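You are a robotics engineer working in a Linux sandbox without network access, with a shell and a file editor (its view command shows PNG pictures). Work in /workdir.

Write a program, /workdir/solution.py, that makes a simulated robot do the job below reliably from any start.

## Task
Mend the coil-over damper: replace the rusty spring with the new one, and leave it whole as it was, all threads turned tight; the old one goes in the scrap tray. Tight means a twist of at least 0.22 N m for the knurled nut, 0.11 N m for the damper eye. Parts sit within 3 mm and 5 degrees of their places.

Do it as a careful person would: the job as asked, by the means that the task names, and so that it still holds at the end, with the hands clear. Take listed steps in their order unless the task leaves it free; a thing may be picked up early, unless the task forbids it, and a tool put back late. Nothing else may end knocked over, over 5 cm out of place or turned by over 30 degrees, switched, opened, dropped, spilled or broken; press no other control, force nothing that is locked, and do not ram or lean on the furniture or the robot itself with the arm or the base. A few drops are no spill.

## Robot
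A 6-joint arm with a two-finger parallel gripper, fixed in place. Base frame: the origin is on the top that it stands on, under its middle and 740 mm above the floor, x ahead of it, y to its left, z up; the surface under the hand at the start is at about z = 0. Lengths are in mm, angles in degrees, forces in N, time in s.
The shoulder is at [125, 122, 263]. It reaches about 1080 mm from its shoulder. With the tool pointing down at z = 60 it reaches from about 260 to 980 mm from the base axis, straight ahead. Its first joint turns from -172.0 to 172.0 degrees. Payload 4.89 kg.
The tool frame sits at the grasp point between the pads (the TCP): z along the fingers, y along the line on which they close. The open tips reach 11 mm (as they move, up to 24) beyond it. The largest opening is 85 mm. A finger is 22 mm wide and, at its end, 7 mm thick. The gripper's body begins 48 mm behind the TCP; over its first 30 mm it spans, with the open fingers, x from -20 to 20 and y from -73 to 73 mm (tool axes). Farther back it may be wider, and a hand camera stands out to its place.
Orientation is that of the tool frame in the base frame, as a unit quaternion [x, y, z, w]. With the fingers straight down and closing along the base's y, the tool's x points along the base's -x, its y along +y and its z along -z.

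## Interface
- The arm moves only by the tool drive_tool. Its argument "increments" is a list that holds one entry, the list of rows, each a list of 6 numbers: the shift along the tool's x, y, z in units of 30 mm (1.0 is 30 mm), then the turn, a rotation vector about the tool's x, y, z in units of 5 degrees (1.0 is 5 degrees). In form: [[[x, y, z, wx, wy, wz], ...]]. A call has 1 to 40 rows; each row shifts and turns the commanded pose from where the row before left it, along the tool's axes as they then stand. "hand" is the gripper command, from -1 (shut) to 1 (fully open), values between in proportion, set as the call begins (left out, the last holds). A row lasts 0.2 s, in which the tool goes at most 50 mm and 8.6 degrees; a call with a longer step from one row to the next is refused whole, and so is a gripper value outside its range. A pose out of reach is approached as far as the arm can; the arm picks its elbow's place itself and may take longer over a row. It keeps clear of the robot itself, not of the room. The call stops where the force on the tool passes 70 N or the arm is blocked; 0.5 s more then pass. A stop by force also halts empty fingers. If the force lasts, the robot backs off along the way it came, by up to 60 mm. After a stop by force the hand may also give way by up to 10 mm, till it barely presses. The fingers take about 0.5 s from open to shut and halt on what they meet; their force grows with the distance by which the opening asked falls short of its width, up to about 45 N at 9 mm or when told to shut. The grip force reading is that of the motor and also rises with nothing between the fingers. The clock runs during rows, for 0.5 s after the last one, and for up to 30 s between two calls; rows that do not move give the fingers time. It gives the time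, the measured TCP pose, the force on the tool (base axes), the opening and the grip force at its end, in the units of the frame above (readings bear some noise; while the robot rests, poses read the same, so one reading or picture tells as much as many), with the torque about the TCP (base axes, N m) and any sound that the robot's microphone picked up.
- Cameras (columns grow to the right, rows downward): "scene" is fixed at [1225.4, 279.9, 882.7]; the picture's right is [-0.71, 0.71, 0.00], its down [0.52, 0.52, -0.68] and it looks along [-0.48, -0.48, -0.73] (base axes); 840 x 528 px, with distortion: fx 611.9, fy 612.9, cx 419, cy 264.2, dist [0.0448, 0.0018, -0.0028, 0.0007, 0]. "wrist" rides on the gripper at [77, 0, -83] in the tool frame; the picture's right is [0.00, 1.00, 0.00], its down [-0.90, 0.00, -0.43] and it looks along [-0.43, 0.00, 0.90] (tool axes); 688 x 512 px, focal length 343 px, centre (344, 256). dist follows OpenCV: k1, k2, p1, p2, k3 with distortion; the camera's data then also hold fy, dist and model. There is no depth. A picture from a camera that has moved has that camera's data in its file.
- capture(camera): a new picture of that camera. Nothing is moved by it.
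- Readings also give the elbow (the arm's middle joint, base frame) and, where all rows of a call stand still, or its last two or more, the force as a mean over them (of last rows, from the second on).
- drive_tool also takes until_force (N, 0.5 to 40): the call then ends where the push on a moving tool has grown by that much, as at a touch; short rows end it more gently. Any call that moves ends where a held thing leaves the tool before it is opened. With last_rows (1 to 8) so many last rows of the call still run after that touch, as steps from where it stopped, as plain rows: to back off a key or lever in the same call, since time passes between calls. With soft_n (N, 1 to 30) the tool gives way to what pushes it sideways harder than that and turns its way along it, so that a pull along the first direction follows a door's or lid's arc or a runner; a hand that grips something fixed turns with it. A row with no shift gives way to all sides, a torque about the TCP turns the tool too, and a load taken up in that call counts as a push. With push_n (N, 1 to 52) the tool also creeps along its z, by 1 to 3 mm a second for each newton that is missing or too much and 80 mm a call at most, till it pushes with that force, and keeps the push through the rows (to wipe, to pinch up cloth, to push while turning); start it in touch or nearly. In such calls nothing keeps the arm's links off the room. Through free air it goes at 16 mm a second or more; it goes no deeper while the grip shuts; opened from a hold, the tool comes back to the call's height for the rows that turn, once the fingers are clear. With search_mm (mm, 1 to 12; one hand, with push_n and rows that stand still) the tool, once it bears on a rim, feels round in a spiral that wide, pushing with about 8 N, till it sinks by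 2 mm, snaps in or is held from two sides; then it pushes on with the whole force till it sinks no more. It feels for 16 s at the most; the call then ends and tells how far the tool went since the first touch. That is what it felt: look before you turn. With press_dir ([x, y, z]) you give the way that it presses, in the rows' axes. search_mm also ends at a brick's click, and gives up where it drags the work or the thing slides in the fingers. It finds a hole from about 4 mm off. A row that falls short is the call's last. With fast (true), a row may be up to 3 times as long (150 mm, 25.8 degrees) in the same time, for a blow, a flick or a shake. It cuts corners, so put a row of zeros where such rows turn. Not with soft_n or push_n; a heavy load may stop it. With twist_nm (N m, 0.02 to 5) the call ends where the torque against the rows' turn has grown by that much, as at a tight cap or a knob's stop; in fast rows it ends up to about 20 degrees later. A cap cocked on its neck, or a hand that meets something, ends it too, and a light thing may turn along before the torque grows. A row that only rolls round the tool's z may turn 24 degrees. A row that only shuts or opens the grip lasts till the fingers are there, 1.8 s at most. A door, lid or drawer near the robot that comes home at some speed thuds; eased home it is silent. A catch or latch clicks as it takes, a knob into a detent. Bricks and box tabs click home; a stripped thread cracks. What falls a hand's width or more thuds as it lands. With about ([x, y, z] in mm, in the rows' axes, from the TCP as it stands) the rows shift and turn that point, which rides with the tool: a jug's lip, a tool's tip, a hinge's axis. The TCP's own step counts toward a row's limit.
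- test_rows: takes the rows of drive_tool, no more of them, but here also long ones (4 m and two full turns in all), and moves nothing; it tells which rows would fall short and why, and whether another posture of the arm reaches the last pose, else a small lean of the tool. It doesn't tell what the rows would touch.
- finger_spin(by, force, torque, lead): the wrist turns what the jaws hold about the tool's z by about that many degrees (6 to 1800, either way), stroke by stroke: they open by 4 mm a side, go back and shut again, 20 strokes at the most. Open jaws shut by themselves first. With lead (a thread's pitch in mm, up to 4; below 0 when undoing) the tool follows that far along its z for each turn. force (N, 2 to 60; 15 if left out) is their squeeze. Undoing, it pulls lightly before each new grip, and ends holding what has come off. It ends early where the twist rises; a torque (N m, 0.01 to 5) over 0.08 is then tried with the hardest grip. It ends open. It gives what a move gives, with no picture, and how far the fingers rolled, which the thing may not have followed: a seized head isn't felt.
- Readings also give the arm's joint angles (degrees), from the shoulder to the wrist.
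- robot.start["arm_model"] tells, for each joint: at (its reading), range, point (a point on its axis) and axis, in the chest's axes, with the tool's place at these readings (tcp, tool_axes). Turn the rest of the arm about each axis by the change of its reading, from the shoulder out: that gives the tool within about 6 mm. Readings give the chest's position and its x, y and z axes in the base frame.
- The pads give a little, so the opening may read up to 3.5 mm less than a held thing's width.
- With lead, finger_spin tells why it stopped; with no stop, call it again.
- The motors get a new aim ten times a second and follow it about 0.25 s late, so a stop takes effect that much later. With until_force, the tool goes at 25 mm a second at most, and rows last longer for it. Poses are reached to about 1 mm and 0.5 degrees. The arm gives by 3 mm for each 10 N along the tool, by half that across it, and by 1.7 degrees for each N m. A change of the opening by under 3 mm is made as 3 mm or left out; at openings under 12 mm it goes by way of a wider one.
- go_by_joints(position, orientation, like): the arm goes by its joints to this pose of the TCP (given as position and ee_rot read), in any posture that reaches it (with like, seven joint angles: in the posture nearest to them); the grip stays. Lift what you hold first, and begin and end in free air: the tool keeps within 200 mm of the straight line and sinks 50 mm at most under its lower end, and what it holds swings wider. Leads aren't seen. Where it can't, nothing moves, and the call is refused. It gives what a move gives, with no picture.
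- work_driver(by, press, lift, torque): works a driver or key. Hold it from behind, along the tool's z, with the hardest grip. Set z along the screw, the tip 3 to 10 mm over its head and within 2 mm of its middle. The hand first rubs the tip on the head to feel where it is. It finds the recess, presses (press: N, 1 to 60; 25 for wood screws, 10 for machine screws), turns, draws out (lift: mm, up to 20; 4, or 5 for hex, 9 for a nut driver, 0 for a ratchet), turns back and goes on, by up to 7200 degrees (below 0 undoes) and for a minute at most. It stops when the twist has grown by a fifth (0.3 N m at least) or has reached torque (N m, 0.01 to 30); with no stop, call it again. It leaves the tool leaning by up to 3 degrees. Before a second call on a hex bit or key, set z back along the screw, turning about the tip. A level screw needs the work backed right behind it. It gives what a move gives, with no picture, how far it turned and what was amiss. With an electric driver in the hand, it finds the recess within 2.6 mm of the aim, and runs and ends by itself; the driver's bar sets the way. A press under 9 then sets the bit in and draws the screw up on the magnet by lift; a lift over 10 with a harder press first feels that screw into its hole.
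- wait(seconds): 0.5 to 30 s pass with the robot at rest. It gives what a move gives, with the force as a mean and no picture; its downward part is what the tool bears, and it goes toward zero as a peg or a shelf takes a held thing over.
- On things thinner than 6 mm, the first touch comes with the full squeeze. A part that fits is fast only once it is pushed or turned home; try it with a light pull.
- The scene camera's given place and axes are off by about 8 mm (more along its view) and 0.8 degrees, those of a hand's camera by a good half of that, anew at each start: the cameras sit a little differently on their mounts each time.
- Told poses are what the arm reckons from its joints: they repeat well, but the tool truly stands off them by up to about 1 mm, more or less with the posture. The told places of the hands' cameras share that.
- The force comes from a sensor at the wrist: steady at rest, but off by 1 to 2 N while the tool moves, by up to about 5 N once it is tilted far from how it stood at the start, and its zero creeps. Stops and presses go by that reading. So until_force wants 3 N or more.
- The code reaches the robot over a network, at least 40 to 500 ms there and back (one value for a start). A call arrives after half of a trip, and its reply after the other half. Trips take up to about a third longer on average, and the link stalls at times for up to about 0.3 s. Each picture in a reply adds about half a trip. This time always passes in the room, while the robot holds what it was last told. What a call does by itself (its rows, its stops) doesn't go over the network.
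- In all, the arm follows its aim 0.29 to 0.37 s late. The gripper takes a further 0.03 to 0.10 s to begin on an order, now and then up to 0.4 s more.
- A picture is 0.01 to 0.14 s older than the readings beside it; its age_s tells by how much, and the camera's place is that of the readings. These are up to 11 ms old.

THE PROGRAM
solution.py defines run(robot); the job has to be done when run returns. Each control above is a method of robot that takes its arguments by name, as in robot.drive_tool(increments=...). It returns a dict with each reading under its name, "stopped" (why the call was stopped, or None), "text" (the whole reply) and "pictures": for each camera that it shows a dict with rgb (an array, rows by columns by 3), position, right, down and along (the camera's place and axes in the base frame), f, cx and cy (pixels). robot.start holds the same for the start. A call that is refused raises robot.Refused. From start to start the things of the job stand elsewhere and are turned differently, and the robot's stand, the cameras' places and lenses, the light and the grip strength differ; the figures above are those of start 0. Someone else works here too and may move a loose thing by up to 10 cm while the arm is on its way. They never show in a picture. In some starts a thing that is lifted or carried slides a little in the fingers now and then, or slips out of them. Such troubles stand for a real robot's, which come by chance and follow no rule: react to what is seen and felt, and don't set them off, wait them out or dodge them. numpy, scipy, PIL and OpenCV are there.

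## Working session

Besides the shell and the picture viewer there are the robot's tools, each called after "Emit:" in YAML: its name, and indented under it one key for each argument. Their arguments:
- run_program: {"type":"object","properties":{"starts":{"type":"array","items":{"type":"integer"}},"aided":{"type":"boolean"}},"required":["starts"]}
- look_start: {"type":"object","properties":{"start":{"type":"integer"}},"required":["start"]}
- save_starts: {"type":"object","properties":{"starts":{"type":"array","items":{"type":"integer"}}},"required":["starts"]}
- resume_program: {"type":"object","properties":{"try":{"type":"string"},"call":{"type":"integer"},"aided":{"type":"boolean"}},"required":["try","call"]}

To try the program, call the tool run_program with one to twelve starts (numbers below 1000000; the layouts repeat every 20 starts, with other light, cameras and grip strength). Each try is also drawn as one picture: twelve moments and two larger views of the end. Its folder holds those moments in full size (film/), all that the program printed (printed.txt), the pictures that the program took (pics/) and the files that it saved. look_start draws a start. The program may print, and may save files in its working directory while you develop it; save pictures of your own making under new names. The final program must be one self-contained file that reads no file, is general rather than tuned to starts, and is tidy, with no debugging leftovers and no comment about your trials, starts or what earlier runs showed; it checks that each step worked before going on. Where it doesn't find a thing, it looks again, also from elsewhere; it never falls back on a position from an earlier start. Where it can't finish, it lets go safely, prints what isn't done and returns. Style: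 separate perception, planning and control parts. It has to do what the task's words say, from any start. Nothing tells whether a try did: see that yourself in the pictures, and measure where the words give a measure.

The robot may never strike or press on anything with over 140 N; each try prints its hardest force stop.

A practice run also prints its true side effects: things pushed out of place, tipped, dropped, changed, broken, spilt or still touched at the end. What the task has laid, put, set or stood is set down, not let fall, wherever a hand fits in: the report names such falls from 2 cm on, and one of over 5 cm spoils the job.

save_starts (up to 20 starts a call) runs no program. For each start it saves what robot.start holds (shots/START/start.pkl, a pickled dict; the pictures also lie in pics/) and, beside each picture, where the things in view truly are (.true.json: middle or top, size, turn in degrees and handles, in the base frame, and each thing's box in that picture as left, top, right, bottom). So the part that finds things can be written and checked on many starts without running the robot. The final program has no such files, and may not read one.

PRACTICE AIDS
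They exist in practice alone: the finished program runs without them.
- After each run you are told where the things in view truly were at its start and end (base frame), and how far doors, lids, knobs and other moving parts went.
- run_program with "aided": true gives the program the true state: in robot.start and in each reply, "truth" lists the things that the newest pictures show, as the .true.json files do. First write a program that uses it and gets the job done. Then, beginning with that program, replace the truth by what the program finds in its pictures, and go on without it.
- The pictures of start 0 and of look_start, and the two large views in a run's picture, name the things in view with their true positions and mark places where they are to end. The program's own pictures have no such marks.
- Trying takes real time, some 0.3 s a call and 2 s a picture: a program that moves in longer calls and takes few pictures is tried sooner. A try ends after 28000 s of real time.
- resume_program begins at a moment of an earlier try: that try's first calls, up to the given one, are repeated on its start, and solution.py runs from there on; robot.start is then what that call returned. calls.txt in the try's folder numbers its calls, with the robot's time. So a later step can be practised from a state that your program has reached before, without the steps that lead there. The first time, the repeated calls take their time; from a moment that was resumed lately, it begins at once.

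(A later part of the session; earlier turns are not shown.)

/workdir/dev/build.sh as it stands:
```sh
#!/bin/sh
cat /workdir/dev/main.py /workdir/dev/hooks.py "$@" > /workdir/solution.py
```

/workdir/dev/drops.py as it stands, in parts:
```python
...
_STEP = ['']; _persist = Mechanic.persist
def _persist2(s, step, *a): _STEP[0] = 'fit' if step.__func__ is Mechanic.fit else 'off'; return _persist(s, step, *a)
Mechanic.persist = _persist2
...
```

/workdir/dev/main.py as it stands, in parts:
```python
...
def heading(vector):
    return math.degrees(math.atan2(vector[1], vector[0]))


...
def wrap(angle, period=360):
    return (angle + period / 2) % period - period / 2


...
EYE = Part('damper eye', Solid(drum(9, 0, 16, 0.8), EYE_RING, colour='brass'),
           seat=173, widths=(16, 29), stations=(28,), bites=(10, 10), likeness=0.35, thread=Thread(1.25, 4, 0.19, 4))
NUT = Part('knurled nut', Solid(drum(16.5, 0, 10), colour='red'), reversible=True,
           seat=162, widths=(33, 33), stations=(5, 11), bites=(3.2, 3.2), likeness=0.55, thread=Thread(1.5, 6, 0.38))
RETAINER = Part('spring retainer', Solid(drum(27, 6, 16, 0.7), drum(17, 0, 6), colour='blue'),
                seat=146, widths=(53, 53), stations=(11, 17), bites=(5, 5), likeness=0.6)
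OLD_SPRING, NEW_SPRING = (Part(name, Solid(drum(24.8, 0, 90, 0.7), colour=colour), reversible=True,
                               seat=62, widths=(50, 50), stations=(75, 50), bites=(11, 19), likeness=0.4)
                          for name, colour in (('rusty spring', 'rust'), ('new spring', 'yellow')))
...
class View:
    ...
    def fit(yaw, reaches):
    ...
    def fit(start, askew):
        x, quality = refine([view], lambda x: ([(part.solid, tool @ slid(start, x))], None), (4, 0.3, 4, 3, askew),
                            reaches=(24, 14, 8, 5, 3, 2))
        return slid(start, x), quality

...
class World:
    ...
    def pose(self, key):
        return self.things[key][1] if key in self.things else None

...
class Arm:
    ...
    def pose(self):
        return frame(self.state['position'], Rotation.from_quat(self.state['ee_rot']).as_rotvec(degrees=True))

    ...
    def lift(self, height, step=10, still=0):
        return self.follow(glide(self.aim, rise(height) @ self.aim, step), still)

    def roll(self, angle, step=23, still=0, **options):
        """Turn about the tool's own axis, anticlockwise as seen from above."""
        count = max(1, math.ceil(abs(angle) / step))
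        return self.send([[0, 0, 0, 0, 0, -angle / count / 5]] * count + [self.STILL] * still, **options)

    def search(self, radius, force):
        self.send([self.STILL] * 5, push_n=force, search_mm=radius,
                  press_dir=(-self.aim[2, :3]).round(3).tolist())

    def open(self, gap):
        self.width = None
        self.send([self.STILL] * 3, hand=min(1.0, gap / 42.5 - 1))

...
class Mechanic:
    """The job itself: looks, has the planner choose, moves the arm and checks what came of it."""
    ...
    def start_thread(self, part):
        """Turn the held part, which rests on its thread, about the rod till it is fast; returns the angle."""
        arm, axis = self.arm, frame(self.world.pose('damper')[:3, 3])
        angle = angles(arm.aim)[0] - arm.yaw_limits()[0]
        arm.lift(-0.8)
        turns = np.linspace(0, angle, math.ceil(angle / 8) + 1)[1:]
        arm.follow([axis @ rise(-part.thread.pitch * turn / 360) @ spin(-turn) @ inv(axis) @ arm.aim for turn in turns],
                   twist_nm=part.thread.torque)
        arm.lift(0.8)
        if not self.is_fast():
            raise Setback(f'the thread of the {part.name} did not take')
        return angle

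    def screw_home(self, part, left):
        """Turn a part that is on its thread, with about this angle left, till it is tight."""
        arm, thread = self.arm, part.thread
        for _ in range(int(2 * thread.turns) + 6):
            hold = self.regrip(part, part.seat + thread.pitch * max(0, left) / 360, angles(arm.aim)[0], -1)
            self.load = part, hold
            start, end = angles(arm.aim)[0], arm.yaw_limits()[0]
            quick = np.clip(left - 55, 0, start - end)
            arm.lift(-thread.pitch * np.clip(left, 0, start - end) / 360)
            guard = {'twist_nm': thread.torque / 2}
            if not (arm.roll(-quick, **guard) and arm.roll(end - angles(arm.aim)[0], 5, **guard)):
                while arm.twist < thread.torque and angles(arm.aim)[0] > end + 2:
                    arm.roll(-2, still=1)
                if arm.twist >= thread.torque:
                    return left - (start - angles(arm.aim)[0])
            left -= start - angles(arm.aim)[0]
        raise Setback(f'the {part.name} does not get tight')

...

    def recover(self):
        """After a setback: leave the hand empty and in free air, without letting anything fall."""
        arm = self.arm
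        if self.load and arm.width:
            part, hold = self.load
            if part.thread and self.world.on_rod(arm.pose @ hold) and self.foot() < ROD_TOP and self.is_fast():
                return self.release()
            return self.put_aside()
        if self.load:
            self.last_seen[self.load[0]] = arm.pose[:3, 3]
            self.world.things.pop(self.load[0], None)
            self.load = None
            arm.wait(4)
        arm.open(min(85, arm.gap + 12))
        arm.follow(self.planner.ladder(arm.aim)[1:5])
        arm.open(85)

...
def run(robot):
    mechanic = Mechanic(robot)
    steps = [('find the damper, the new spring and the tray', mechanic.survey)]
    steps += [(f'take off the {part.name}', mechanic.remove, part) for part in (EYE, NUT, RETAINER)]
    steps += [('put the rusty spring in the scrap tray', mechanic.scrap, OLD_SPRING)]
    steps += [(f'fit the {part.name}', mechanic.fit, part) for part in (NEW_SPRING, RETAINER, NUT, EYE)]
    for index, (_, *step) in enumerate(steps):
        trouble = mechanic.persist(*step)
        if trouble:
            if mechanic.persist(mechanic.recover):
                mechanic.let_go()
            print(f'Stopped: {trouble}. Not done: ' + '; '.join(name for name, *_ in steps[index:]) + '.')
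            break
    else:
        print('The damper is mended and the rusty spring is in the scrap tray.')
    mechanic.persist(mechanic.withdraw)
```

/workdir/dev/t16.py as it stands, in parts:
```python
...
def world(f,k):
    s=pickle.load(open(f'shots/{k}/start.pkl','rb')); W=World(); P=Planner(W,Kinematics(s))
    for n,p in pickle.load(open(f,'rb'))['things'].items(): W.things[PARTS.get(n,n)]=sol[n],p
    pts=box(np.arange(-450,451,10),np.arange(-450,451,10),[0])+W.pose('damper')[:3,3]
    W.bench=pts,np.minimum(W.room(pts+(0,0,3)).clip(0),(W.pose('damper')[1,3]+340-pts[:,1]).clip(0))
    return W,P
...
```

```bash
cd /workdir && for r in 28 36 29 27 21; do echo "=== $r"; awk '/== fit \(damper eye/{f=1} f' runs/014_start$r/log.txt | awk '/  carry/{g=1} g' | grep -v 'hand\|picture\|settle' | sed 's/lean=[^]]*]//; s/stopped in row/ROW/; s/the commanded.*//' | cut -c1-190 | sed -n '2,11p'; awk '/== fit \(damper eye/{f=1} f' runs/014_start$r/log.txt | grep -B4 'screw_home' | sed 's/lean=[^]]*]//' | cut -c1-150; done
```

```text
=== 28
      #325 t=612.5 rows=4 {'until_force': 4} p=[463.4, -683.1, 225.2] yaw=-48.9  F=[0.9, 0.5, 0.4] T=0.0 gap=16.1 
      #326 t=614.2 rows=11 {'until_force': 3} p=[463.5, -682.4, 220.2] yaw=-48.9  F=[0.7, 1.4, -3.4] T=-0.01 gap=16.1 ["ROW 5: the force on the tool changed by as much as was asked; 
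  lower(damper eye) -> True [0.0s] foot 178.7
      #327 t=615.2 rows=1 {} p=[463.5, -682.9, 221.0] yaw=-48.9  F=[0.7, 0.2, 0.0] T=-0.02 gap=16.1 
      #328 t=620.6 rows=23 {'twist_nm': 0.19} p=[463.0, -681.7, 220.0] yaw=-231.2  F=[4.8, -1.5, -1.2] T=0.03 gap=16.1 
      #329 t=621.6 rows=1 {} p=[463.0, -681.7, 220.0] yaw=-231.2  F=[5.0, -1.8, -3.1] T=0.03 gap=16.1 
      #330 t=623.2 rows=4 {} p=[463.0, -681.7, 220.0] yaw=-231.3  F=[5.43, -2.87, -6.86] T=0.0 gap=16.1 
      #331 t=624.1 rows=1 {} p=[463.0, -681.7, 220.0] yaw=-231.3  F=[5.0, -2.1, -3.2] T=-0.02 gap=16.1 
  start_thread(damper eye) -> 182.20 [0.0s]
      #333 t=628.5 rows=8 {} p=[462.3, -681.8, 221.2] yaw=-50.8  F=[1.2, 0.5, 0.9] T=-0.01 gap=43.7 
      #391 t=724.9 rows=2 {} p=[463.3, -681.9, 215.0] yaw=-93.0  F=[0.8, -0.1, 1.0] T=0.18 gap=16.1 
      #392 t=726.0 rows=2 {} p=[463.3, -681.9, 215.0] yaw=-94.9  F=[0.8, 0.8, 1.3] T=0.17 gap=16.1 
      #393 t=727.2 rows=2 {} p=[463.3, -681.9, 215.0] yaw=-97.0  F=[1.2, 0.7, 0.8] T=0.18 gap=16.1 
      #394 t=728.4 rows=2 {} p=[463.3, -681.9, 215.0] yaw=-98.9  F=[0.7, 0.8, 1.0] T=0.19 gap=16.1 
  screw_home(damper eye) -> -50.94 [0.2s]
=== 36
      #325 t=592.5 rows=4 {'until_force': 4} p=[811.0, -154.1, 225.0] yaw=-5.2  F=[0.1, 0.7, -0.8] T=0.03 gap=16.1 
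      #326 t=594.3 rows=11 {'until_force': 3} p=[809.9, -154.8, 220.1] yaw=-5.2  F=[-2.2, -0.9, -2.8] T=0.02 gap=16.1 ["ROW 6: the force on the tool changed by as much as was asked; 
  lower(damper eye) -> True [0.0s] foot 179.2
      #327 t=595.3 rows=1 {} p=[810.4, -154.8, 221.6] yaw=-5.2  F=[-1.7, -0.4, -0.8] T=-0.01 gap=16.1 
      #328 t=600.6 rows=23 {'twist_nm': 0.19} p=[810.2, -154.9, 219.7] yaw=-183.9  F=[-2.8, -1.6, -4.6] T=0.05 gap=16.1 
      #329 t=601.6 rows=1 {} p=[810.3, -154.9, 219.7] yaw=-183.9  F=[-2.6, -2.0, -5.2] T=0.05 gap=16.1 
      #330 t=603.2 rows=4 {} p=[810.3, -154.9, 219.7] yaw=-183.9  F=[-1.31, -2.24, -10.65] T=0.03 gap=16.1 
      #331 t=604.1 rows=1 {} p=[810.3, -154.9, 219.7] yaw=-184.0  F=[-2.5, -1.8, -6.7] T=0.02 gap=16.1 
  start_thread(damper eye) -> 178.60 [0.0s]
      #333 t=608.7 rows=8 {} p=[810.8, -154.4, 222.2] yaw=-3.6  F=[-0.1, 0.4, 0.0] T=0.0 gap=43.7 
      #388 t=702.2 rows=2 {} p=[810.1, -154.9, 215.6] yaw=-59.1  F=[-0.2, 0.4, 0.5] T=0.14 gap=16.1 
      #389 t=703.4 rows=2 {} p=[810.1, -155.0, 215.6] yaw=-61.1  F=[0.2, 0.8, 0.7] T=0.17 gap=16.1 
      #390 t=704.5 rows=2 {} p=[810.1, -155.0, 215.6] yaw=-62.9  F=[0.0, 0.6, 0.5] T=0.17 gap=16.1 
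      #391 t=705.7 rows=2 {} p=[810.1, -155.0, 215.6] yaw=-64.8  F=[0.0, 0.8, 0.7] T=0.19 gap=16.1 
  screw_home(damper eye) -> -60.16 [0.2s]
=== 29
      #325 t=611.7 rows=4 {'until_force': 4} p=[810.5, -154.1, 224.8] yaw=-4.2  F=[-0.1, -0.8, -0.2] T=0.02 gap=16.1 
      #326 t=613.3 rows=11 {'until_force': 3} p=[810.2, -154.6, 221.2] yaw=-4.2  F=[-1.2, -0.9, -1.0] T=0.0 gap=16.1 ["ROW 5: the force on the tool changed by as much as was asked; 
  lower(damper eye) -> True [0.0s] foot 180.3
      #327 t=614.4 rows=1 {} p=[810.4, -154.4, 221.0] yaw=-4.2  F=[-0.8, 0.0, -1.2] T=0.0 gap=16.1 
      #328 t=619.8 rows=23 {'twist_nm': 0.19} p=[809.8, -154.8, 220.3] yaw=-183.8  F=[0.1, -0.2, -2.8] T=0.03 gap=16.1 
      #329 t=620.8 rows=1 {} p=[809.8, -154.7, 220.3] yaw=-183.8  F=[0.3, -0.4, -5.5] T=0.0 gap=16.1 
      #330 t=622.4 rows=4 {} p=[809.9, -154.8, 220.4] yaw=-183.8  F=[0.6, -0.71, -10.91] T=0.01 gap=16.1 
      #331 t=623.5 rows=1 {} p=[809.9, -154.8, 220.4] yaw=-183.8  F=[-0.9, -0.2, -6.9] T=0.0 gap=16.1 
  start_thread(damper eye) -> 179.50 [0.0s]
      #333 t=628.0 rows=8 {} p=[810.0, -154.5, 222.2] yaw=-3.9  F=[-1.0, 0.7, -0.7] T=0.0 gap=43.7 
      #389 t=722.1 rows=2 {} p=[810.2, -154.9, 215.5] yaw=-9.1  F=[-1.6, -0.2, 0.1] T=0.16 gap=16.1 
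      #390 t=723.3 rows=2 {} p=[810.2, -154.9, 215.5] yaw=-11.1  F=[-1.2, -0.9, -0.7] T=0.15 gap=16.1 
      #391 t=724.5 rows=2 {} p=[810.2, -154.9, 215.5] yaw=-13.0  F=[-0.2, -0.2, 0.3] T=0.16 gap=16.1 
      #392 t=725.8 rows=2 {} p=[810.2, -154.9, 215.5] yaw=-15.2  F=[-0.3, -0.5, -0.4] T=0.19 gap=16.1 
  screw_home(damper eye) -> -11.41 [0.2s]
=== 27
      #334 t=603.2 rows=4 {'until_force': 4} p=[758.9, -154.7, 226.7] yaw=-3.9  F=[0.0, -0.1, -0.4] T=0.0 gap=15.8 
      #335 t=605.4 rows=12 {'until_force': 3} p=[758.5, -155.2, 221.1] yaw=-3.9  F=[-0.6, -0.4, 0.4] T=0.01 gap=15.8 ["ROW 8: the force on the tool changed by as much as was asked; 
  lower(damper eye) -> True [0.0s] foot 178.7
      #336 t=606.4 rows=1 {} p=[758.4, -155.2, 221.1] yaw=-3.9  F=[-0.3, -0.2, 0.3] T=0.0 gap=15.8 
      #337 t=611.7 rows=23 {'twist_nm': 0.19} p=[761.5, -155.0, 220.2] yaw=-185.4  F=[0.3, -1.0, -0.4] T=0.03 gap=15.8 
      #338 t=612.6 rows=1 {} p=[761.5, -155.0, 220.2] yaw=-185.4  F=[0.1, -0.8, -2.9] T=0.02 gap=15.8 
      #339 t=614.2 rows=4 {} p=[761.5, -155.0, 220.3] yaw=-185.4  F=[0.62, -0.62, -8.24] T=0.01 gap=15.8 
      #340 t=615.1 rows=1 {} p=[761.5, -155.0, 220.3] yaw=-185.4  F=[-0.5, 0.1, -4.2] T=0.0 gap=15.8 
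  start_thread(damper eye) -> 181.50 [0.0s]
      #342 t=619.0 rows=8 {} p=[761.8, -155.1, 220.6] yaw=-5.4  F=[0.1, 0.1, 0.0] T=0.0 gap=43.6 
      #400 t=711.3 rows=1 {'twist_nm': 0.095} p=[759.6, -155.0, 215.4] yaw=-4.2  F=[0.13, -1.09, 0.51] T=0.07 gap=15.8 
      #401 t=712.2 rows=37 {'twist_nm': 0.095} p=[759.6, -155.0, 215.4] yaw=-5.0  F=[0.3, -0.1, 0.2] T=-0.2 gap=15.8 ['stopped in row 2: the torque gr
      #402 t=713.3 rows=2 {} p=[759.6, -155.0, 215.4] yaw=-6.1  F=[0.5, -0.2, 0.2] T=0.18 gap=15.8 
      #403 t=714.4 rows=2 {} p=[759.6, -155.0, 215.4] yaw=-7.3  F=[0.5, -0.1, 0.3] T=0.61 gap=15.8 
  screw_home(damper eye) -> -5.22 [0.2s]
=== 21
      #326 t=602.9 rows=4 {'until_force': 4} p=[811.1, -155.2, 225.0] yaw=-4.2  F=[-0.1, 0.1, -0.7] T=0.0 gap=16.0 
      #327 t=604.9 rows=12 {'until_force': 3} p=[810.4, -155.1, 219.9] yaw=-4.2  F=[-0.4, 0.4, 0.2] T=0.02 gap=16.0 ["ROW 7: the force on the tool changed by as much as was asked; 
  lower(damper eye) -> True [0.0s] foot 179.3
      #328 t=605.9 rows=1 {} p=[810.3, -155.1, 219.9] yaw=-4.2  F=[0.1, 0.2, 0.1] T=0.03 gap=16.0 
      #329 t=611.3 rows=23 {'twist_nm': 0.19} p=[809.6, -154.9, 219.3] yaw=-183.7  F=[-6.0, 1.0, 1.0] T=0.04 gap=16.0 
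      #330 t=612.3 rows=1 {} p=[809.6, -154.9, 219.3] yaw=-183.8  F=[-5.5, 0.8, -0.6] T=0.03 gap=16.0 
      #331 t=614.0 rows=4 {} p=[809.6, -154.9, 219.3] yaw=-183.8  F=[-4.49, 0.45, -4.35] T=0.04 gap=16.0 
      #332 t=615.0 rows=1 {} p=[809.7, -154.9, 219.3] yaw=-183.8  F=[-5.4, 0.8, -0.7] T=0.04 gap=16.0 
  start_thread(damper eye) -> 179.60 [0.0s]
      #334 t=619.4 rows=8 {} p=[810.8, -154.9, 220.0] yaw=-3.6  F=[-0.1, 0.2, -0.2] T=-0.01 gap=43.5 
      #384 t=706.4 rows=2 {} p=[810.0, -155.2, 215.8] yaw=-173.7  F=[-0.6, -0.4, -0.2] T=0.14 gap=16.0 
      #385 t=707.6 rows=2 {} p=[810.0, -154.9, 215.6] yaw=-175.6  F=[-0.2, 0.0, 0.4] T=0.17 gap=16.0 
      #386 t=708.8 rows=2 {} p=[810.0, -154.9, 215.6] yaw=-177.6  F=[-0.6, 0.1, 0.1] T=0.16 gap=16.0 
      #387 t=710.1 rows=2 {} p=[810.0, -154.9, 215.6] yaw=-179.7  F=[-0.2, -0.4, -0.2] T=0.19 gap=16.0 
  screw_home(damper eye) -> 4.02 [0.2s]
```

```bash
cd /workdir && cat > dev/tq.py <<'EOF'
import sys,re
for r in sys.argv[1:]:
    L=open(f'runs/{r}/log.txt').read().split('\n')
    for i,l in enumerate(L):
        if 'screw_home(' in l:
            j=i-1
            while 'hand' not in L[j]: j-=1
            seq=[(float(re.search(r'yaw=(\S+)',x)[1]),float(re.search(r' T=(\S+)',x)[1])) for x in L[j:i] if ' T=' in x]
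            print(r,l.split('[')[0].strip(),' '.join(f'{y:.0f}:{t:.2f}' for y,t in seq))
EOF
python dev/tq.py $(ls runs | grep ^014); grep -h 'heard' runs/014*/log.txt | grep -o "heard[^']*" | sort | uniq -c
```

```text
014_start20 screw_home(knurled nut) -> 0.84 140:0.03 140:-0.02 -20:0.04 -72:-0.15 -73:0.54
014_start20 screw_home(damper eye) -> 2.76 -4:0.03 -4:0.04 -129:0.03 -174:-0.13 -174:0.17 -176:0.16 -178:0.17 -180:0.20
014_start21 screw_home(knurled nut) -> -17.88 140:-0.01 140:-0.01 -21:0.04 -72:-0.12 -74:0.04 -75:0.21 -77:0.19 -79:0.18 -82:0.00 -84:0.00 -85:0.17 -87:0.24 -89:0.33 -91:0.36 -93:0.43
014_start21 screw_home(damper eye) -> 4.02 -4:-0.01 -4:-0.01 -129:0.03 -168:-0.12 -170:0.10 -172:0.11 -174:0.14 -176:0.17 -178:0.16 -180:0.19
014_start22 screw_home(knurled nut) -> -15.83 140:-0.01 140:-0.01 -20:0.03 -73:-0.21 -74:0.11 -76:0.24 -78:0.26 -80:0.13 -83:0.05 -84:0.15 -86:0.29 -88:0.35 -90:0.41
014_start22 screw_home(damper eye) -> 3.41 -4:-0.01 -4:0.00 -130:0.03 -171:-0.14 -172:0.14 -174:0.15 -176:0.15 -178:0.18 -180:0.20
014_start23 screw_home(knurled nut) -> -4.19 137:-0.01 137:0.00 -25:0.03 -80:-0.27 -80:0.31 -82:0.38
014_start23 screw_home(damper eye) -> 3.14 -7:-0.02 -7:-0.02 -129:0.01 -169:-0.12 -170:0.13 -172:0.12 -174:0.14 -176:0.14 -178:0.14 -180:0.19
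014_start24 screw_home(knurled nut) -> -1.37 139:-0.03 139:-0.01 -22:0.02 -75:-0.39 -76:0.34 -77:0.48
014_start24 screw_home(damper eye) -> 3.74 -5:-0.02 -5:-0.01 -130:0.01 -173:-0.16 -174:0.14 -176:0.15 -178:0.16 -180:0.20
014_start25 screw_home(knurled nut) -> -2.36 140:0.03 140:0.00 -21:0.02 -74:-0.39 -74:0.35 -76:0.52
014_start25 screw_home(damper eye) -> 5.59 -4:0.02 -4:0.02 -130:0.03 -171:-0.11 -172:0.15 -174:0.17 -176:0.18 -178:0.19
014_start26 screw_home(knurled nut) -> 0.59 140:0.03 140:0.03 -20:0.01 -72:-0.25 -73:0.41
014_start26 screw_home(damper eye) -> 4.91 -4:0.03 -4:0.02 -130:0.04 -168:-0.09 -169:0.13 -171:0.14 -173:0.12 -175:0.16 -177:0.16 -179:0.19
014_start27 screw_home(knurled nut) -> -0.69 139:-0.01 139:-0.01 -23:0.04 -76:-0.32 -76:0.46
014_start27 screw_home(damper eye) -> -5.22 -4:0.03 -4:0.05 -4:0.07 -5:-0.20 -6:0.18 -7:0.61
014_start28 screw_home(knurled nut) -> -227.96 93:0.01 93:-0.02 93:-0.01 -21:-0.23 -22:0.26 -24:0.37 -26:0.44
014_start28 screw_home(damper eye) -> -50.94 -51:0.01 -51:0.01 -51:0.01 -86:-0.13 -87:0.12 -89:0.13 -91:0.17 -93:0.18 -95:0.17 -97:0.18 -99:0.19
014_start29 screw_home(knurled nut) -> -16.97 140:0.00 140:0.01 -21:0.05 -73:-0.03 -74:0.07 -76:0.17 -78:0.14 -80:0.07 -82:0.01 -84:0.17 -86:0.23 -88:0.31 -90:0.36 -92:0.41
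014_start29 screw_home(damper eye) -> -11.41 -4:0.00 -4:0.01 -4:0.01 -6:-0.11 -7:0.15 -9:0.16 -11:0.15 -13:0.16 -15:0.19
014_start36 screw_home(knurled nut) -> -16.81 140:0.01 140:0.01 -21:0.04 -73:-0.11 -74:0.16 -76:0.18 -78:0.19 -80:0.13 -82:0.05 -84:0.12 -86:0.26 -88:0.35 -89:0.36 -91:0.45
014_start36 screw_home(damper eye) -> -60.16 -4:0.03 -4:0.03 -4:0.03 -57:-0.11 -59:0.14 -61:0.17 -63:0.17 -65:0.19
014_start38 screw_home(knurled nut) -> 0.80 137:0.04 137:0.04 -24:0.03 -77:-0.28 -77:0.38
014_start38 screw_home(damper eye) -> 5.16 -8:0.00 -8:0.00 -129:0.02 -171:-0.13 -173:0.13 -175:0.14 -177:0.16 -179:0.19
      1 heard: thud
```

```bash
cd /workdir && python - <<'EOF'
p='dev/main.py'; s=open(p).read()
def rep(a,b,n=1):
    global s
    assert s.count(a)==n,(s.count(a),a)
    s=s.replace(a,b)
rep('''        arm.lift(-0.8)
        turns =''','''        arm.press(2.5, 4)
        turns =''')
rep('''    def roll(self, angle, step=23''','''    def press(self, force, depth):
        """Sink in small steps, by this depth at most, till the tool bears down with this force."""
        for _ in range(int(2 * depth)):
            self.lift(-0.5, still=3)
            if self.lift_force > force:
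                break

    def roll(self, angle, step=23''')
rep("arm.roll(-2, still=1)","arm.roll(-1.2, still=1)")
rep('''    def recover(self):''','''    def fit_in_line(self, part):
        """Fit a part, and afresh if its thread has brought it home pointing another way than it did before."""
        for _ in range(3):
            self.fit(part)
            error = wrap(heading((inv(self.world.pose('damper')) @ self.world.pose(part))[:, 0]), 180)
            if abs(error) < 4:
                return
        print(f'The {part.name} is tight, but points {abs(error):.0f} degrees off its former direction.')

    def recover(self):''')
rep('''for part in (NEW_SPRING, RETAINER, NUT, EYE)]
''','''for part in (NEW_SPRING, RETAINER, NUT)]
    steps += [('fit the damper eye', mechanic.fit_in_line, EYE)]
''')
open(p,'w').write(s)
d=open('dev/drops.py').read().replace("step.__func__ is Mechanic.fit","step.__func__ in (Mechanic.fit, Mechanic.fit_in_line)"); open('dev/drops.py','w').write(d)
EOF
sh dev/build.sh; for r in 20 27; do grep -h 'left the tool\|^== \(fit\|remove\|scrap\)\|  inspect' runs/014_start$r/log.txt | grep -B1 -A2 'left the' | cut -c1-150; done; grep -h 'find_leaflet\|find_body() \|calibrate' runs/014*/log.txt | cut -c1-130 | grep -c None; grep -h -B1 'find_leaflet' runs/014*/log.txt | grep settle | cut -c14-70 | tr '\n' ' '; grep -h 'recheck.* -> [0-9][0-9]\.' runs/014*/log.txt
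```

```text
== remove (knurled nut) at call 88
      #143 t=280.1 rows=23 {} p=[751.7, -9.2, 120.9] yaw=4.0 lean=[0.8, -0.1] F=[-0.1, 0.2, 0.0] T=0.0 gap=0.0 ['heard: thud', 'stopped in row 20: the
== remove (knurled nut) at call 147
  inspect(knurled nut) -> True [0.4s]
--
== fit (knurled nut) at call 234
      #244 t=456.2 rows=17 {} p=[768.8, -47.4, 114.2] yaw=-19.0 lean=[0.2, -0.0] F=[-0.6, 1.1, -0.7] T=0.0 gap=0.0 ['stopped in row 4: the held thing 
== fit (knurled nut) at call 248
  inspect(knurled nut) -> True [0.4s]
      #262 t=489.9 rows=4 {} p=[761.2, -27.4, 50.4] yaw=-16.2 lean=[-0.1, 0.1] F=[-0.3, 1.0, -0.9] T=-0.01 gap=0.0 ['stopped in row 4: the held thing 
== fit (knurled nut) at call 266
  inspect(knurled nut) -> True [0.5s]
== remove (spring retainer) at call 152
      #160 t=292.1 rows=7 {} p=[760.0, -154.6, 217.2] yaw=-15.1 lean=[0.0, 0.2] F=[-0.4, 0.2, 0.3] T=-0.03 gap=0.0 ['stopped in row 7: the held thing 
== remove (spring retainer) at call 164
  inspect(spring retainer) -> True [1.0s]
0
 (<[915.9, -286.0, 0.0] head 10.9 tilt 0.0>, 0.41) [0.0s]  (<[926.9, -277.6, 0.0] head 1.5 tilt 0.0>, 0.59) [0.0s]  (<[810.0, -289.9, 0.0] head -2.8 tilt 0.0>, 0.53) [0.1s]  (<[865.9, -313.8, 0.0] head -4.9 tilt 0.0>, 0.68) [0.0s]  (<[871.1, -294.9, 0.0] head -0.6 tilt 0.0>, 0.71) [0.0s]  (<[679.8, -309.2, 0.0] head 15.3 tilt 0.0>, 0.65) [0.0s]  (<[918.7, -290.0, 0.0] head 9.7 tilt 0.0>, 0.75) [0.0s]  (<[881.2, -333.5, 0.0] head 0.7 tilt 0.0>, 0.54) [0.0s]  (<[309.3, -776.7, 0.0] head -39.7 tilt 0.0>, 0.91) [0.0s  (<[933.3, -303.6, -0.0] head 0.4 tilt 0.0>, 0.50) [0.0s]  (<[715.0, -307.1, 0.0] head 0.2 tilt 0.0>, 0.57) [0.0s]  (<[780.1, -359.2, 0.0] head 15.4 tilt 0.0>, 0.85) [0.0s]   recheck(new spring) -> 59.81 [0.1s]
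```

View /workdir/runs/014_start20/film.png

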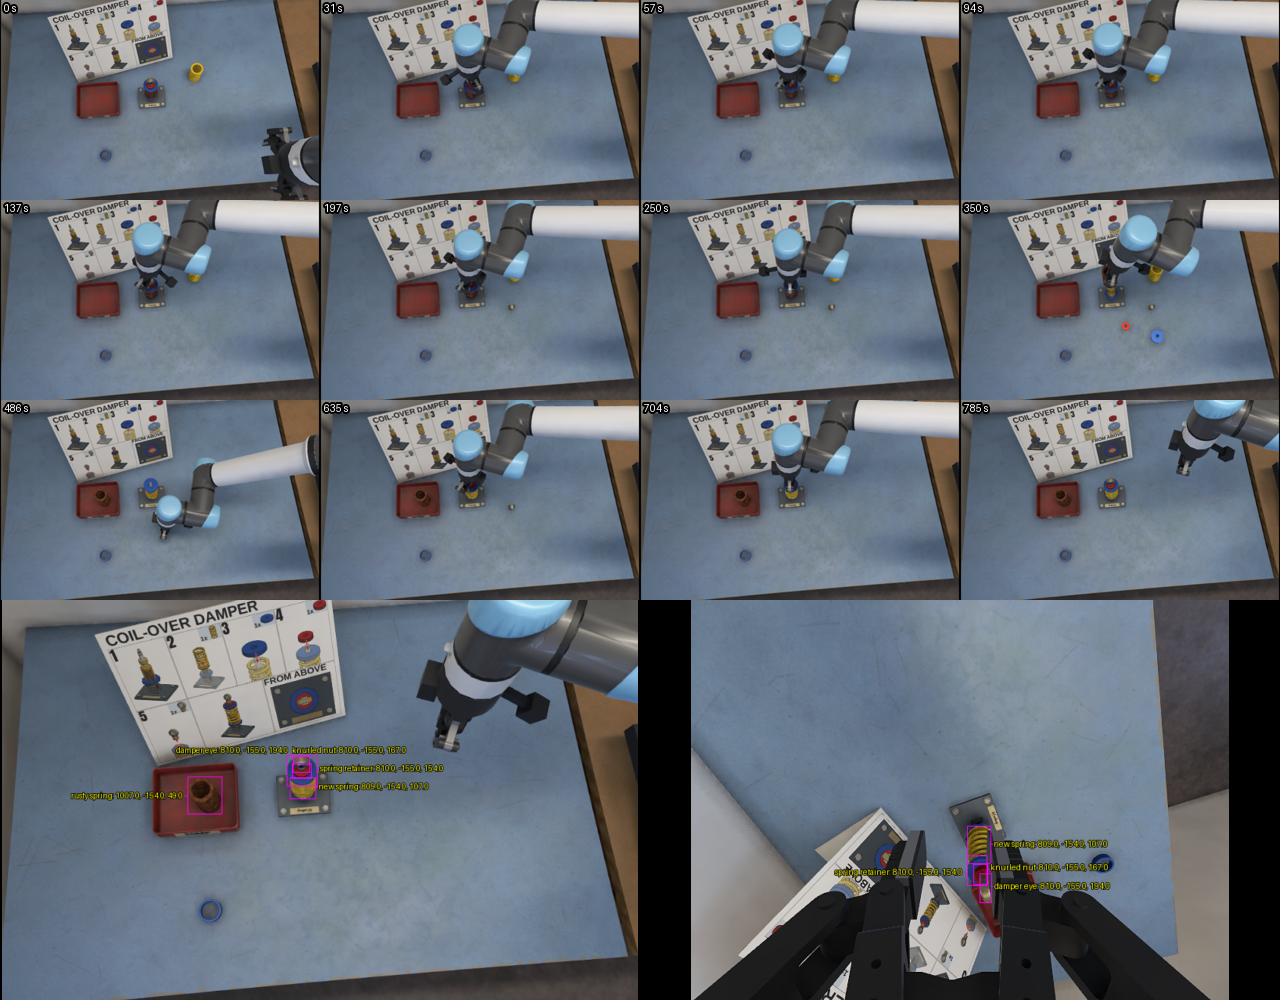

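```bash
cd /workdir && ls && wc -l dev/main.py solution.py && cat dev/build.sh && sed -n 1,330p dev/main.py
```

```text
dev
pics
runs
shots
solution.py
start0
  1472 dev/main.py
  1540 solution.py
  3012 total
#!/bin/sh
cat /workdir/dev/main.py /workdir/dev/hooks.py "$@" > /workdir/solution.py
"""Mend a coil-over damper: swap its rusty spring for the new one and put the old one in the scrap tray.

The eye, the nut and the retainer come off and are parked on the bench; the springs are swapped; the
three parts go back on and the threads are turned tight. Things are found by fitting their outlines to
the pictures. Poses are 4 x 4 matrices in the base frame; lengths are in mm, angles in degrees.
"""
import itertools
import math
from dataclasses import dataclass
from functools import cached_property, lru_cache

import cv2
import numpy as np
from numpy.linalg import inv, norm
from scipy.spatial import ConvexHull
from scipy.spatial.transform import Rotation


class Setback(Exception):
    """A step did not go as it should."""


class Stuck(Setback):
    """A part lies where the hand cannot get at it."""


# ======================================================================================================
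# Geometry
# ======================================================================================================

def frame(point=(0, 0, 0), turn=(0, 0, 0)):
    """The pose with this origin, turned by this rotation vector."""
    pose = np.eye(4)
    pose[:3, :3] = cv2.Rodrigues(np.radians(np.array(turn, float)))[0]
    pose[:3, 3] = point
    return pose


def spin(angle):
    return frame(turn=(0, 0, angle))


def pitch(angle):
    return frame(turn=(0, angle, 0))


def rise(height):
    return frame((0, 0, height))


def nudge(pose, pivot, shift, turn):
    """The pose shifted, and turned about a point."""
    return frame(np.add(pivot, shift), turn) @ frame(np.negative(pivot)) @ pose


def turn_of(pose):
    return Rotation.from_matrix(pose[:3, :3]).as_rotvec(degrees=True)


def apply(pose, points):
    return np.asarray(points) @ pose[:3, :3].T + pose[:3, 3]


def heading(vector):
    return math.degrees(math.atan2(vector[1], vector[0]))


def tilt(pose):
    return math.degrees(math.acos(np.clip(pose[2, 2], -1, 1)))


def wrap(angle, period=360):
    return (angle + period / 2) % period - period / 2


def circle(count):
    angles = np.arange(count) * 2 * np.pi / count
    return np.stack([np.cos(angles), np.sin(angles)], 1)


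def box(x, y, z):
    return np.array(list(itertools.product(x, y, z)), float)


def drum(radius, low, high, bevel=0.0, sides=40):
    rings = {(radius, low + bevel), (radius, high - bevel), (radius - bevel, low), (radius - bevel, high)}
    return np.array([[*(r * way), z] for r, z in sorted(rings) for way in circle(sides)])


def posture(point, yaw, lean=(0, 0)):
    """A tool pose: fingers down, turned by yaw, then swung toward the level direction lean by its length."""
    return frame(point, (lean[1], -lean[0], 0)) @ spin(yaw) @ pitch(180)


def angles(tool):
    """Yaw and lean of a tool pose; the yaw is counted on from the middle of the wrist's range."""
    lean = tool[:2, 2] / max(norm(tool[:2, 2]), 1e-9) * (180 - tilt(tool))
    level = frame(turn=(-lean[1], lean[0], 0)) @ tool
    middle = easy_yaw(apply(tool, (0, 0, -240)))
    return middle + wrap(heading(level[:, 1]) - 90 - middle), lean


def easy_yaw(point):
    """The yaw at which the last joint is about in the middle of its range, with the wrist over this point."""
    return heading(point) - 11


def glide(start, end, step=25):
    """Tool poses from start (left out) to end, each within one row of the one before."""
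    (yaw, lean), (end_yaw, end_lean) = angles(start), angles(end)
    shift, turn, swing = end[:3, 3] - start[:3, 3], end_yaw - yaw, end_lean - lean
    count = max(1, math.ceil(norm(shift) / step), math.ceil((abs(turn) + norm(swing)) / 8))
    return [posture(start[:3, 3] + part * shift, yaw + part * turn, lean + part * swing)
            for part in np.arange(1, count + 1) / count]


class Solid:
    """A body made of convex pieces, each given by its corners."""

    def __init__(self, *pieces, colour=None):
        self.colour = colour
        self.pieces = pieces
        self.corners = np.vstack(pieces)
        self.middle = (self.corners.min(0) + self.corners.max(0)) / 2
        self.radius = norm(self.corners - self.middle, axis=1).max()
        self.planes = [np.unique(ConvexHull(piece).equations.round(4), axis=0) for piece in pieces]

    @cached_property
    def skin(self):
        """Points spread over the surface."""
        mix = np.array([(a, b, 16 - a - b) for a in range(17) for b in range(17 - a)]) / 16
        points = np.vstack([self.corners] + [(mix @ piece[ConvexHull(piece).simplices]).reshape(-1, 3)
                                             for piece in self.pieces])
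        return points[np.unique(np.round(points / 9), axis=0, return_index=True)[1]]

    def heights(self, pose):
        z = apply(pose, self.corners)[:, 2]
        return z.min(), z.max()

    def distance(self, pose, points):
        """How far at least points lie outside the body; negative inside."""
        local = apply(inv(pose), points)
        gaps = norm(local - self.middle, axis=1) - self.radius
        near = gaps < 100
        gaps[near] = np.min([(local[near] @ p[:, :3].T + p[:, 3]).max(1) for p in self.planes], 0)
        return gaps

    def hides(self, pose, eye, points):
        """Which of the lines from the eye to the points pass through the body."""
        eye, points = apply(inv(pose), eye), apply(inv(pose), points)
        hidden = np.zeros(len(points), bool)
        for planes in self.planes:
            speed = (points - eye) @ planes[:, :3].T + 1e-9
            when = -(planes[:, :3] @ eye + planes[:, 3]) / speed
            hidden |= np.where(speed < 0, when, 0).max(1) < np.where(speed > 0, when, 1).min(1).clip(max=1)
        return hidden


# ======================================================================================================
# Shapes and sizes of the things and of the hand. A thing's frame has its origin at its foot, z up.
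# ======================================================================================================

UPRIGHT = [spin(yaw) for yaw in range(0, 360, 15)]


@dataclass(frozen=True)
class Thread:
    pitch: float
    turns: float
    torque: float       # to tighten with, N m
    slack: float = 0    # by this angle it is tight before its last turn is full


@dataclass(frozen=True, eq=False)
class Part:
    name: str
    solid: Solid
    seat: float         # height of its foot on the damper
    widths: tuple       # across its y and its x
    stations: tuple     # heights at which it can be gripped; the first is the usual one
    bites: tuple        # how far the fingertips reach past a station: from above and from the side
    likeness: float     # the share of its outline that has to fit for it to count as seen
    reversible: bool = False
    thread: Thread = None

    @property
    def round(self):
        return self.widths[0] == self.widths[1]

    def grasp(self, turn=0, swing=0, station=None):
        """A tool pose in the part's frame, and the width between the pads."""
        width = self.widths[round(turn / 90) % 2]
        return (rise(station or self.stations[0]) @ spin(turn) @ pitch(180 + swing)
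                @ rise(self.bites[abs(swing) > 40] - tip_reach(width))), width

    def resting(self, turn):
        pose = turn @ frame(-self.solid.middle)
        return rise(-self.solid.heights(pose)[0]) @ pose

    @cached_property
    def rests(self):
        """The ways it can lie on the bench: upright, on its side and upside down."""
        upright = [spin(yaw) for yaw in range(0, 1 if self.round else 180, 15)]
        lying = [self.resting(spin(yaw) @ pitch(90) @ spin(90)) for yaw in range(0, 360, 15)]
        return [upright, lying] + [[self.resting(pitch(180))]] * (self.round and not self.reversible)

    @cached_property
    def lying(self):
        return [rest @ spin(side) for rest in self.rests[1] for side in (0, 180)]


EYE_RING = apply(frame((0, 0, 28.2), (90, 0, 0)), drum(14.4, -5.9, 5.9, 1))
EYE = Part('damper eye', Solid(drum(9, 0, 16, 0.8), EYE_RING, colour='brass'),
           seat=173, widths=(16, 29), stations=(28,), bites=(10, 10), likeness=0.35, thread=Thread(1.25, 4, 0.19, 4))
NUT = Part('knurled nut', Solid(drum(16.5, 0, 10), colour='red'), reversible=True,
           seat=162, widths=(33, 33), stations=(5, 11), bites=(3.2, 3.2), likeness=0.55, thread=Thread(1.5, 6, 0.38))
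RETAINER = Part('spring retainer', Solid(drum(27, 6, 16, 0.7), drum(17, 0, 6), colour='blue'),
                seat=146, widths=(53, 53), stations=(11, 17), bites=(5, 5), likeness=0.6)
OLD_SPRING, NEW_SPRING = (Part(name, Solid(drum(24.8, 0, 90, 0.7), colour=colour), reversible=True,
                               seat=62, widths=(50, 50), stations=(75, 50), bites=(11, 19), likeness=0.4)
                          for name, colour in (('rusty spring', 'rust'), ('new spring', 'yellow')))

SPACER = Solid(drum(22, 0, 15), colour='blue')
ROD_TOP, FOOT_TOP = 182, 12
DAMPER = Solid(box((-50, 50), (-40, 40), (0, FOOT_TOP)), drum(18, 0, 50, sides=12), drum(31, 50, 61, sides=12),
               drum(16, 61, 143, sides=12), drum(6, 143, ROD_TOP, sides=12))
TRAY_FLOOR, TRAY_RIM = 4, 40
TRAY_OUTLINE = Solid(np.vstack([drum(10, 2, 39, sides=16) + corner for corner in box((-75, 75), (-60, 60), [0])]),
                     colour='red')
TRAY = Solid(*(box((79 * way, 85 * way), (-70, 70), (0, 40)) for way in (1, -1)),
             *(box((-85, 85), (64 * way, 70 * way), (0, 40)) for way in (1, -1)))
LEAFLET_FACE = apply(frame(turn=(28, 0, 0)), box((-212, 212), (-1, 0), (0, 303)))
LEAFLET_OUTLINE = Solid(LEAFLET_FACE, colour='not bench')
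LEAFLET = Solid(np.vstack([LEAFLET_FACE, box((-212, 212), [-215], [0])]))


def tip_reach(gap):
    """How far the fingertips, which swing on links, reach past the TCP at this opening."""
    return 57 * math.sqrt(1 - (0.63 - (85 - gap) / 114) ** 2) - 33


@lru_cache(None)
def fingers(gap):
    tip, side = tip_reach(gap), gap / 2
    pad = np.vstack([box((-11, 11), (side, side + 8), (tip - 38, tip)),
                     box((-8, 8), [side + 14], (tip - 45, tip - 18))])
    link = np.vstack([box((-14, 14), (side + 4, side + 32), (tip - 52, tip - 39)),
                      box((-20, 20), (10, side / 2 + 52), [-62])])
    return Solid(*(piece * (1, way, 1) for piece in (pad, link) for way in (1, -1)))


HAND = Solid(box((-20, 20), (-73, 73), (-78, -48)), drum(42, -170, -78, sides=16),
             np.vstack([box((58, 100), (-23, 23), (-112, -73)), box([30], (-15, 15), (-135, -105))]))
CAMERA = (77, 0, -83)
LINK_RADIUS = 48
SAG = 25    # room to leave under a load, which may slide in the fingers


# ======================================================================================================
# Perception
# ======================================================================================================

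# Hue, least and greatest saturation of each colour, once a picture is balanced on the bench top.
COLOURS = {'red': (-3, 0.35, 9), 'rust': (-42, 0.25, 1.1), 'yellow': (-82, 0.4, 9), 'brass': (-68, -0.06, 0.62),
           'blue': (135, 0.42, 9), 'bench': (135, 0.1, 0.42), 'white': (135, -0.25, 0.1)}
BENCH_TINT = (-0.15, 0.15)


def ramp(value, width):
    return np.clip(0.5 + value / width, 0, 1)


def sample(image, pixels):
    """Image values at places given as rows x columns x 2."""
    pixels = np.clip(pixels, -1e4, 1e4).astype(np.float32)
    return cv2.remap(image, pixels, None, cv2.INTER_LINEAR, borderMode=cv2.BORDER_REPLICATE)


class View:
    """A picture with its camera. Screens are (solid, pose) of bodies right in front of the camera."""

    def __init__(self, picture, screens=(), mount=np.eye(4)):
        self.told = np.eye(4)
        self.told[:3] = np.transpose([picture[key] for key in ('right', 'down', 'along', 'position')])
        self.pose = self.told @ mount
        self.screens = list(screens)
        self.focal = np.array([picture['f'], picture.get('fy', picture['f'])])
        self.centre = np.array([picture['cx'], picture['cy']])
        self.lens = picture.get('dist', np.zeros(5))
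        self.rgb = cv2.GaussianBlur(picture['rgb'].astype(np.float32), (0, 0), 0.7)
        light = np.log(self.rgb + 8)
        self.tint = light[..., [0, 2]] - light[..., 1:2]
        bench = (np.abs(self.tint[..., 1] - self.tint[..., 0] - 0.38) < 0.23) & (self.rgb[..., 1] > 55)
        if bench.mean() > 0.02:
            self.tint += BENCH_TINT - np.median(self.tint[bench], 0)
        self.brightness = light[..., 1] - np.median(light[..., 1][bench] if bench.any() else light)
        self.shares = {}
        self.open = np.pad(np.ones(np.array(bench.shape) - 4, np.float32), 2)
        for solid, pose in self.screens:
            for piece in solid.pieces:
                cv2.fillConvexPoly(self.open, cv2.convexHull(self.project(apply(pose, piece)).astype(np.int32)), 0)

    def share(self, colour):
        """How well each pixel has this colour, from 0 to 1."""
        if colour == 'not bench':
            return 1 - self.share('bench')
        if colour not in self.shares:
            hue, least, most = COLOURS[colour]
            along, across = np.moveaxis(self.tint @ spin(hue)[:2, :2].astype(np.float32), -1, 0)
            share = (ramp(along - least, 0.1 + 0.3 * abs(least)) * ramp(most - along, 0.1)
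                     * ramp(0.12 + 0.2 * np.abs(along) - np.abs(across), 0.1))
            if colour in ('white', 'bench', 'brass'):
                share *= ramp(self.brightness + (0.1 if colour == 'white' else 0.9), 0.3)
            self.shares[colour] = share.astype(np.float32)
        return self.shares[colour]

    def project(self, points, camera=None):
        local = apply(inv(self.pose if camera is None else camera), points)
        flat = local[..., :2] / np.maximum(local[..., 2:], 1)
        k1, k2, p1, p2, _ = self.lens
        if k1:
            x, y = flat[..., 0], flat[..., 1]
            r2 = np.minimum(x * x + y * y, 2)
            flat = flat * (1 + k1 * r2 + k2 * r2 * r2)[..., None] + np.stack(
                [2 * p1 * x * y + p2 * (r2 + 2 * x * x), 2 * p2 * x * y + p1 * (r2 + 2 * y * y)], -1)
        return flat * self.focal + self.centre

    def shows(self, points, screens=()):
        """Which points lie in the picture with nothing known in front of them."""
        seen = (np.abs(self.project(points) - self.centre) < self.centre - 4).all(-1)
```

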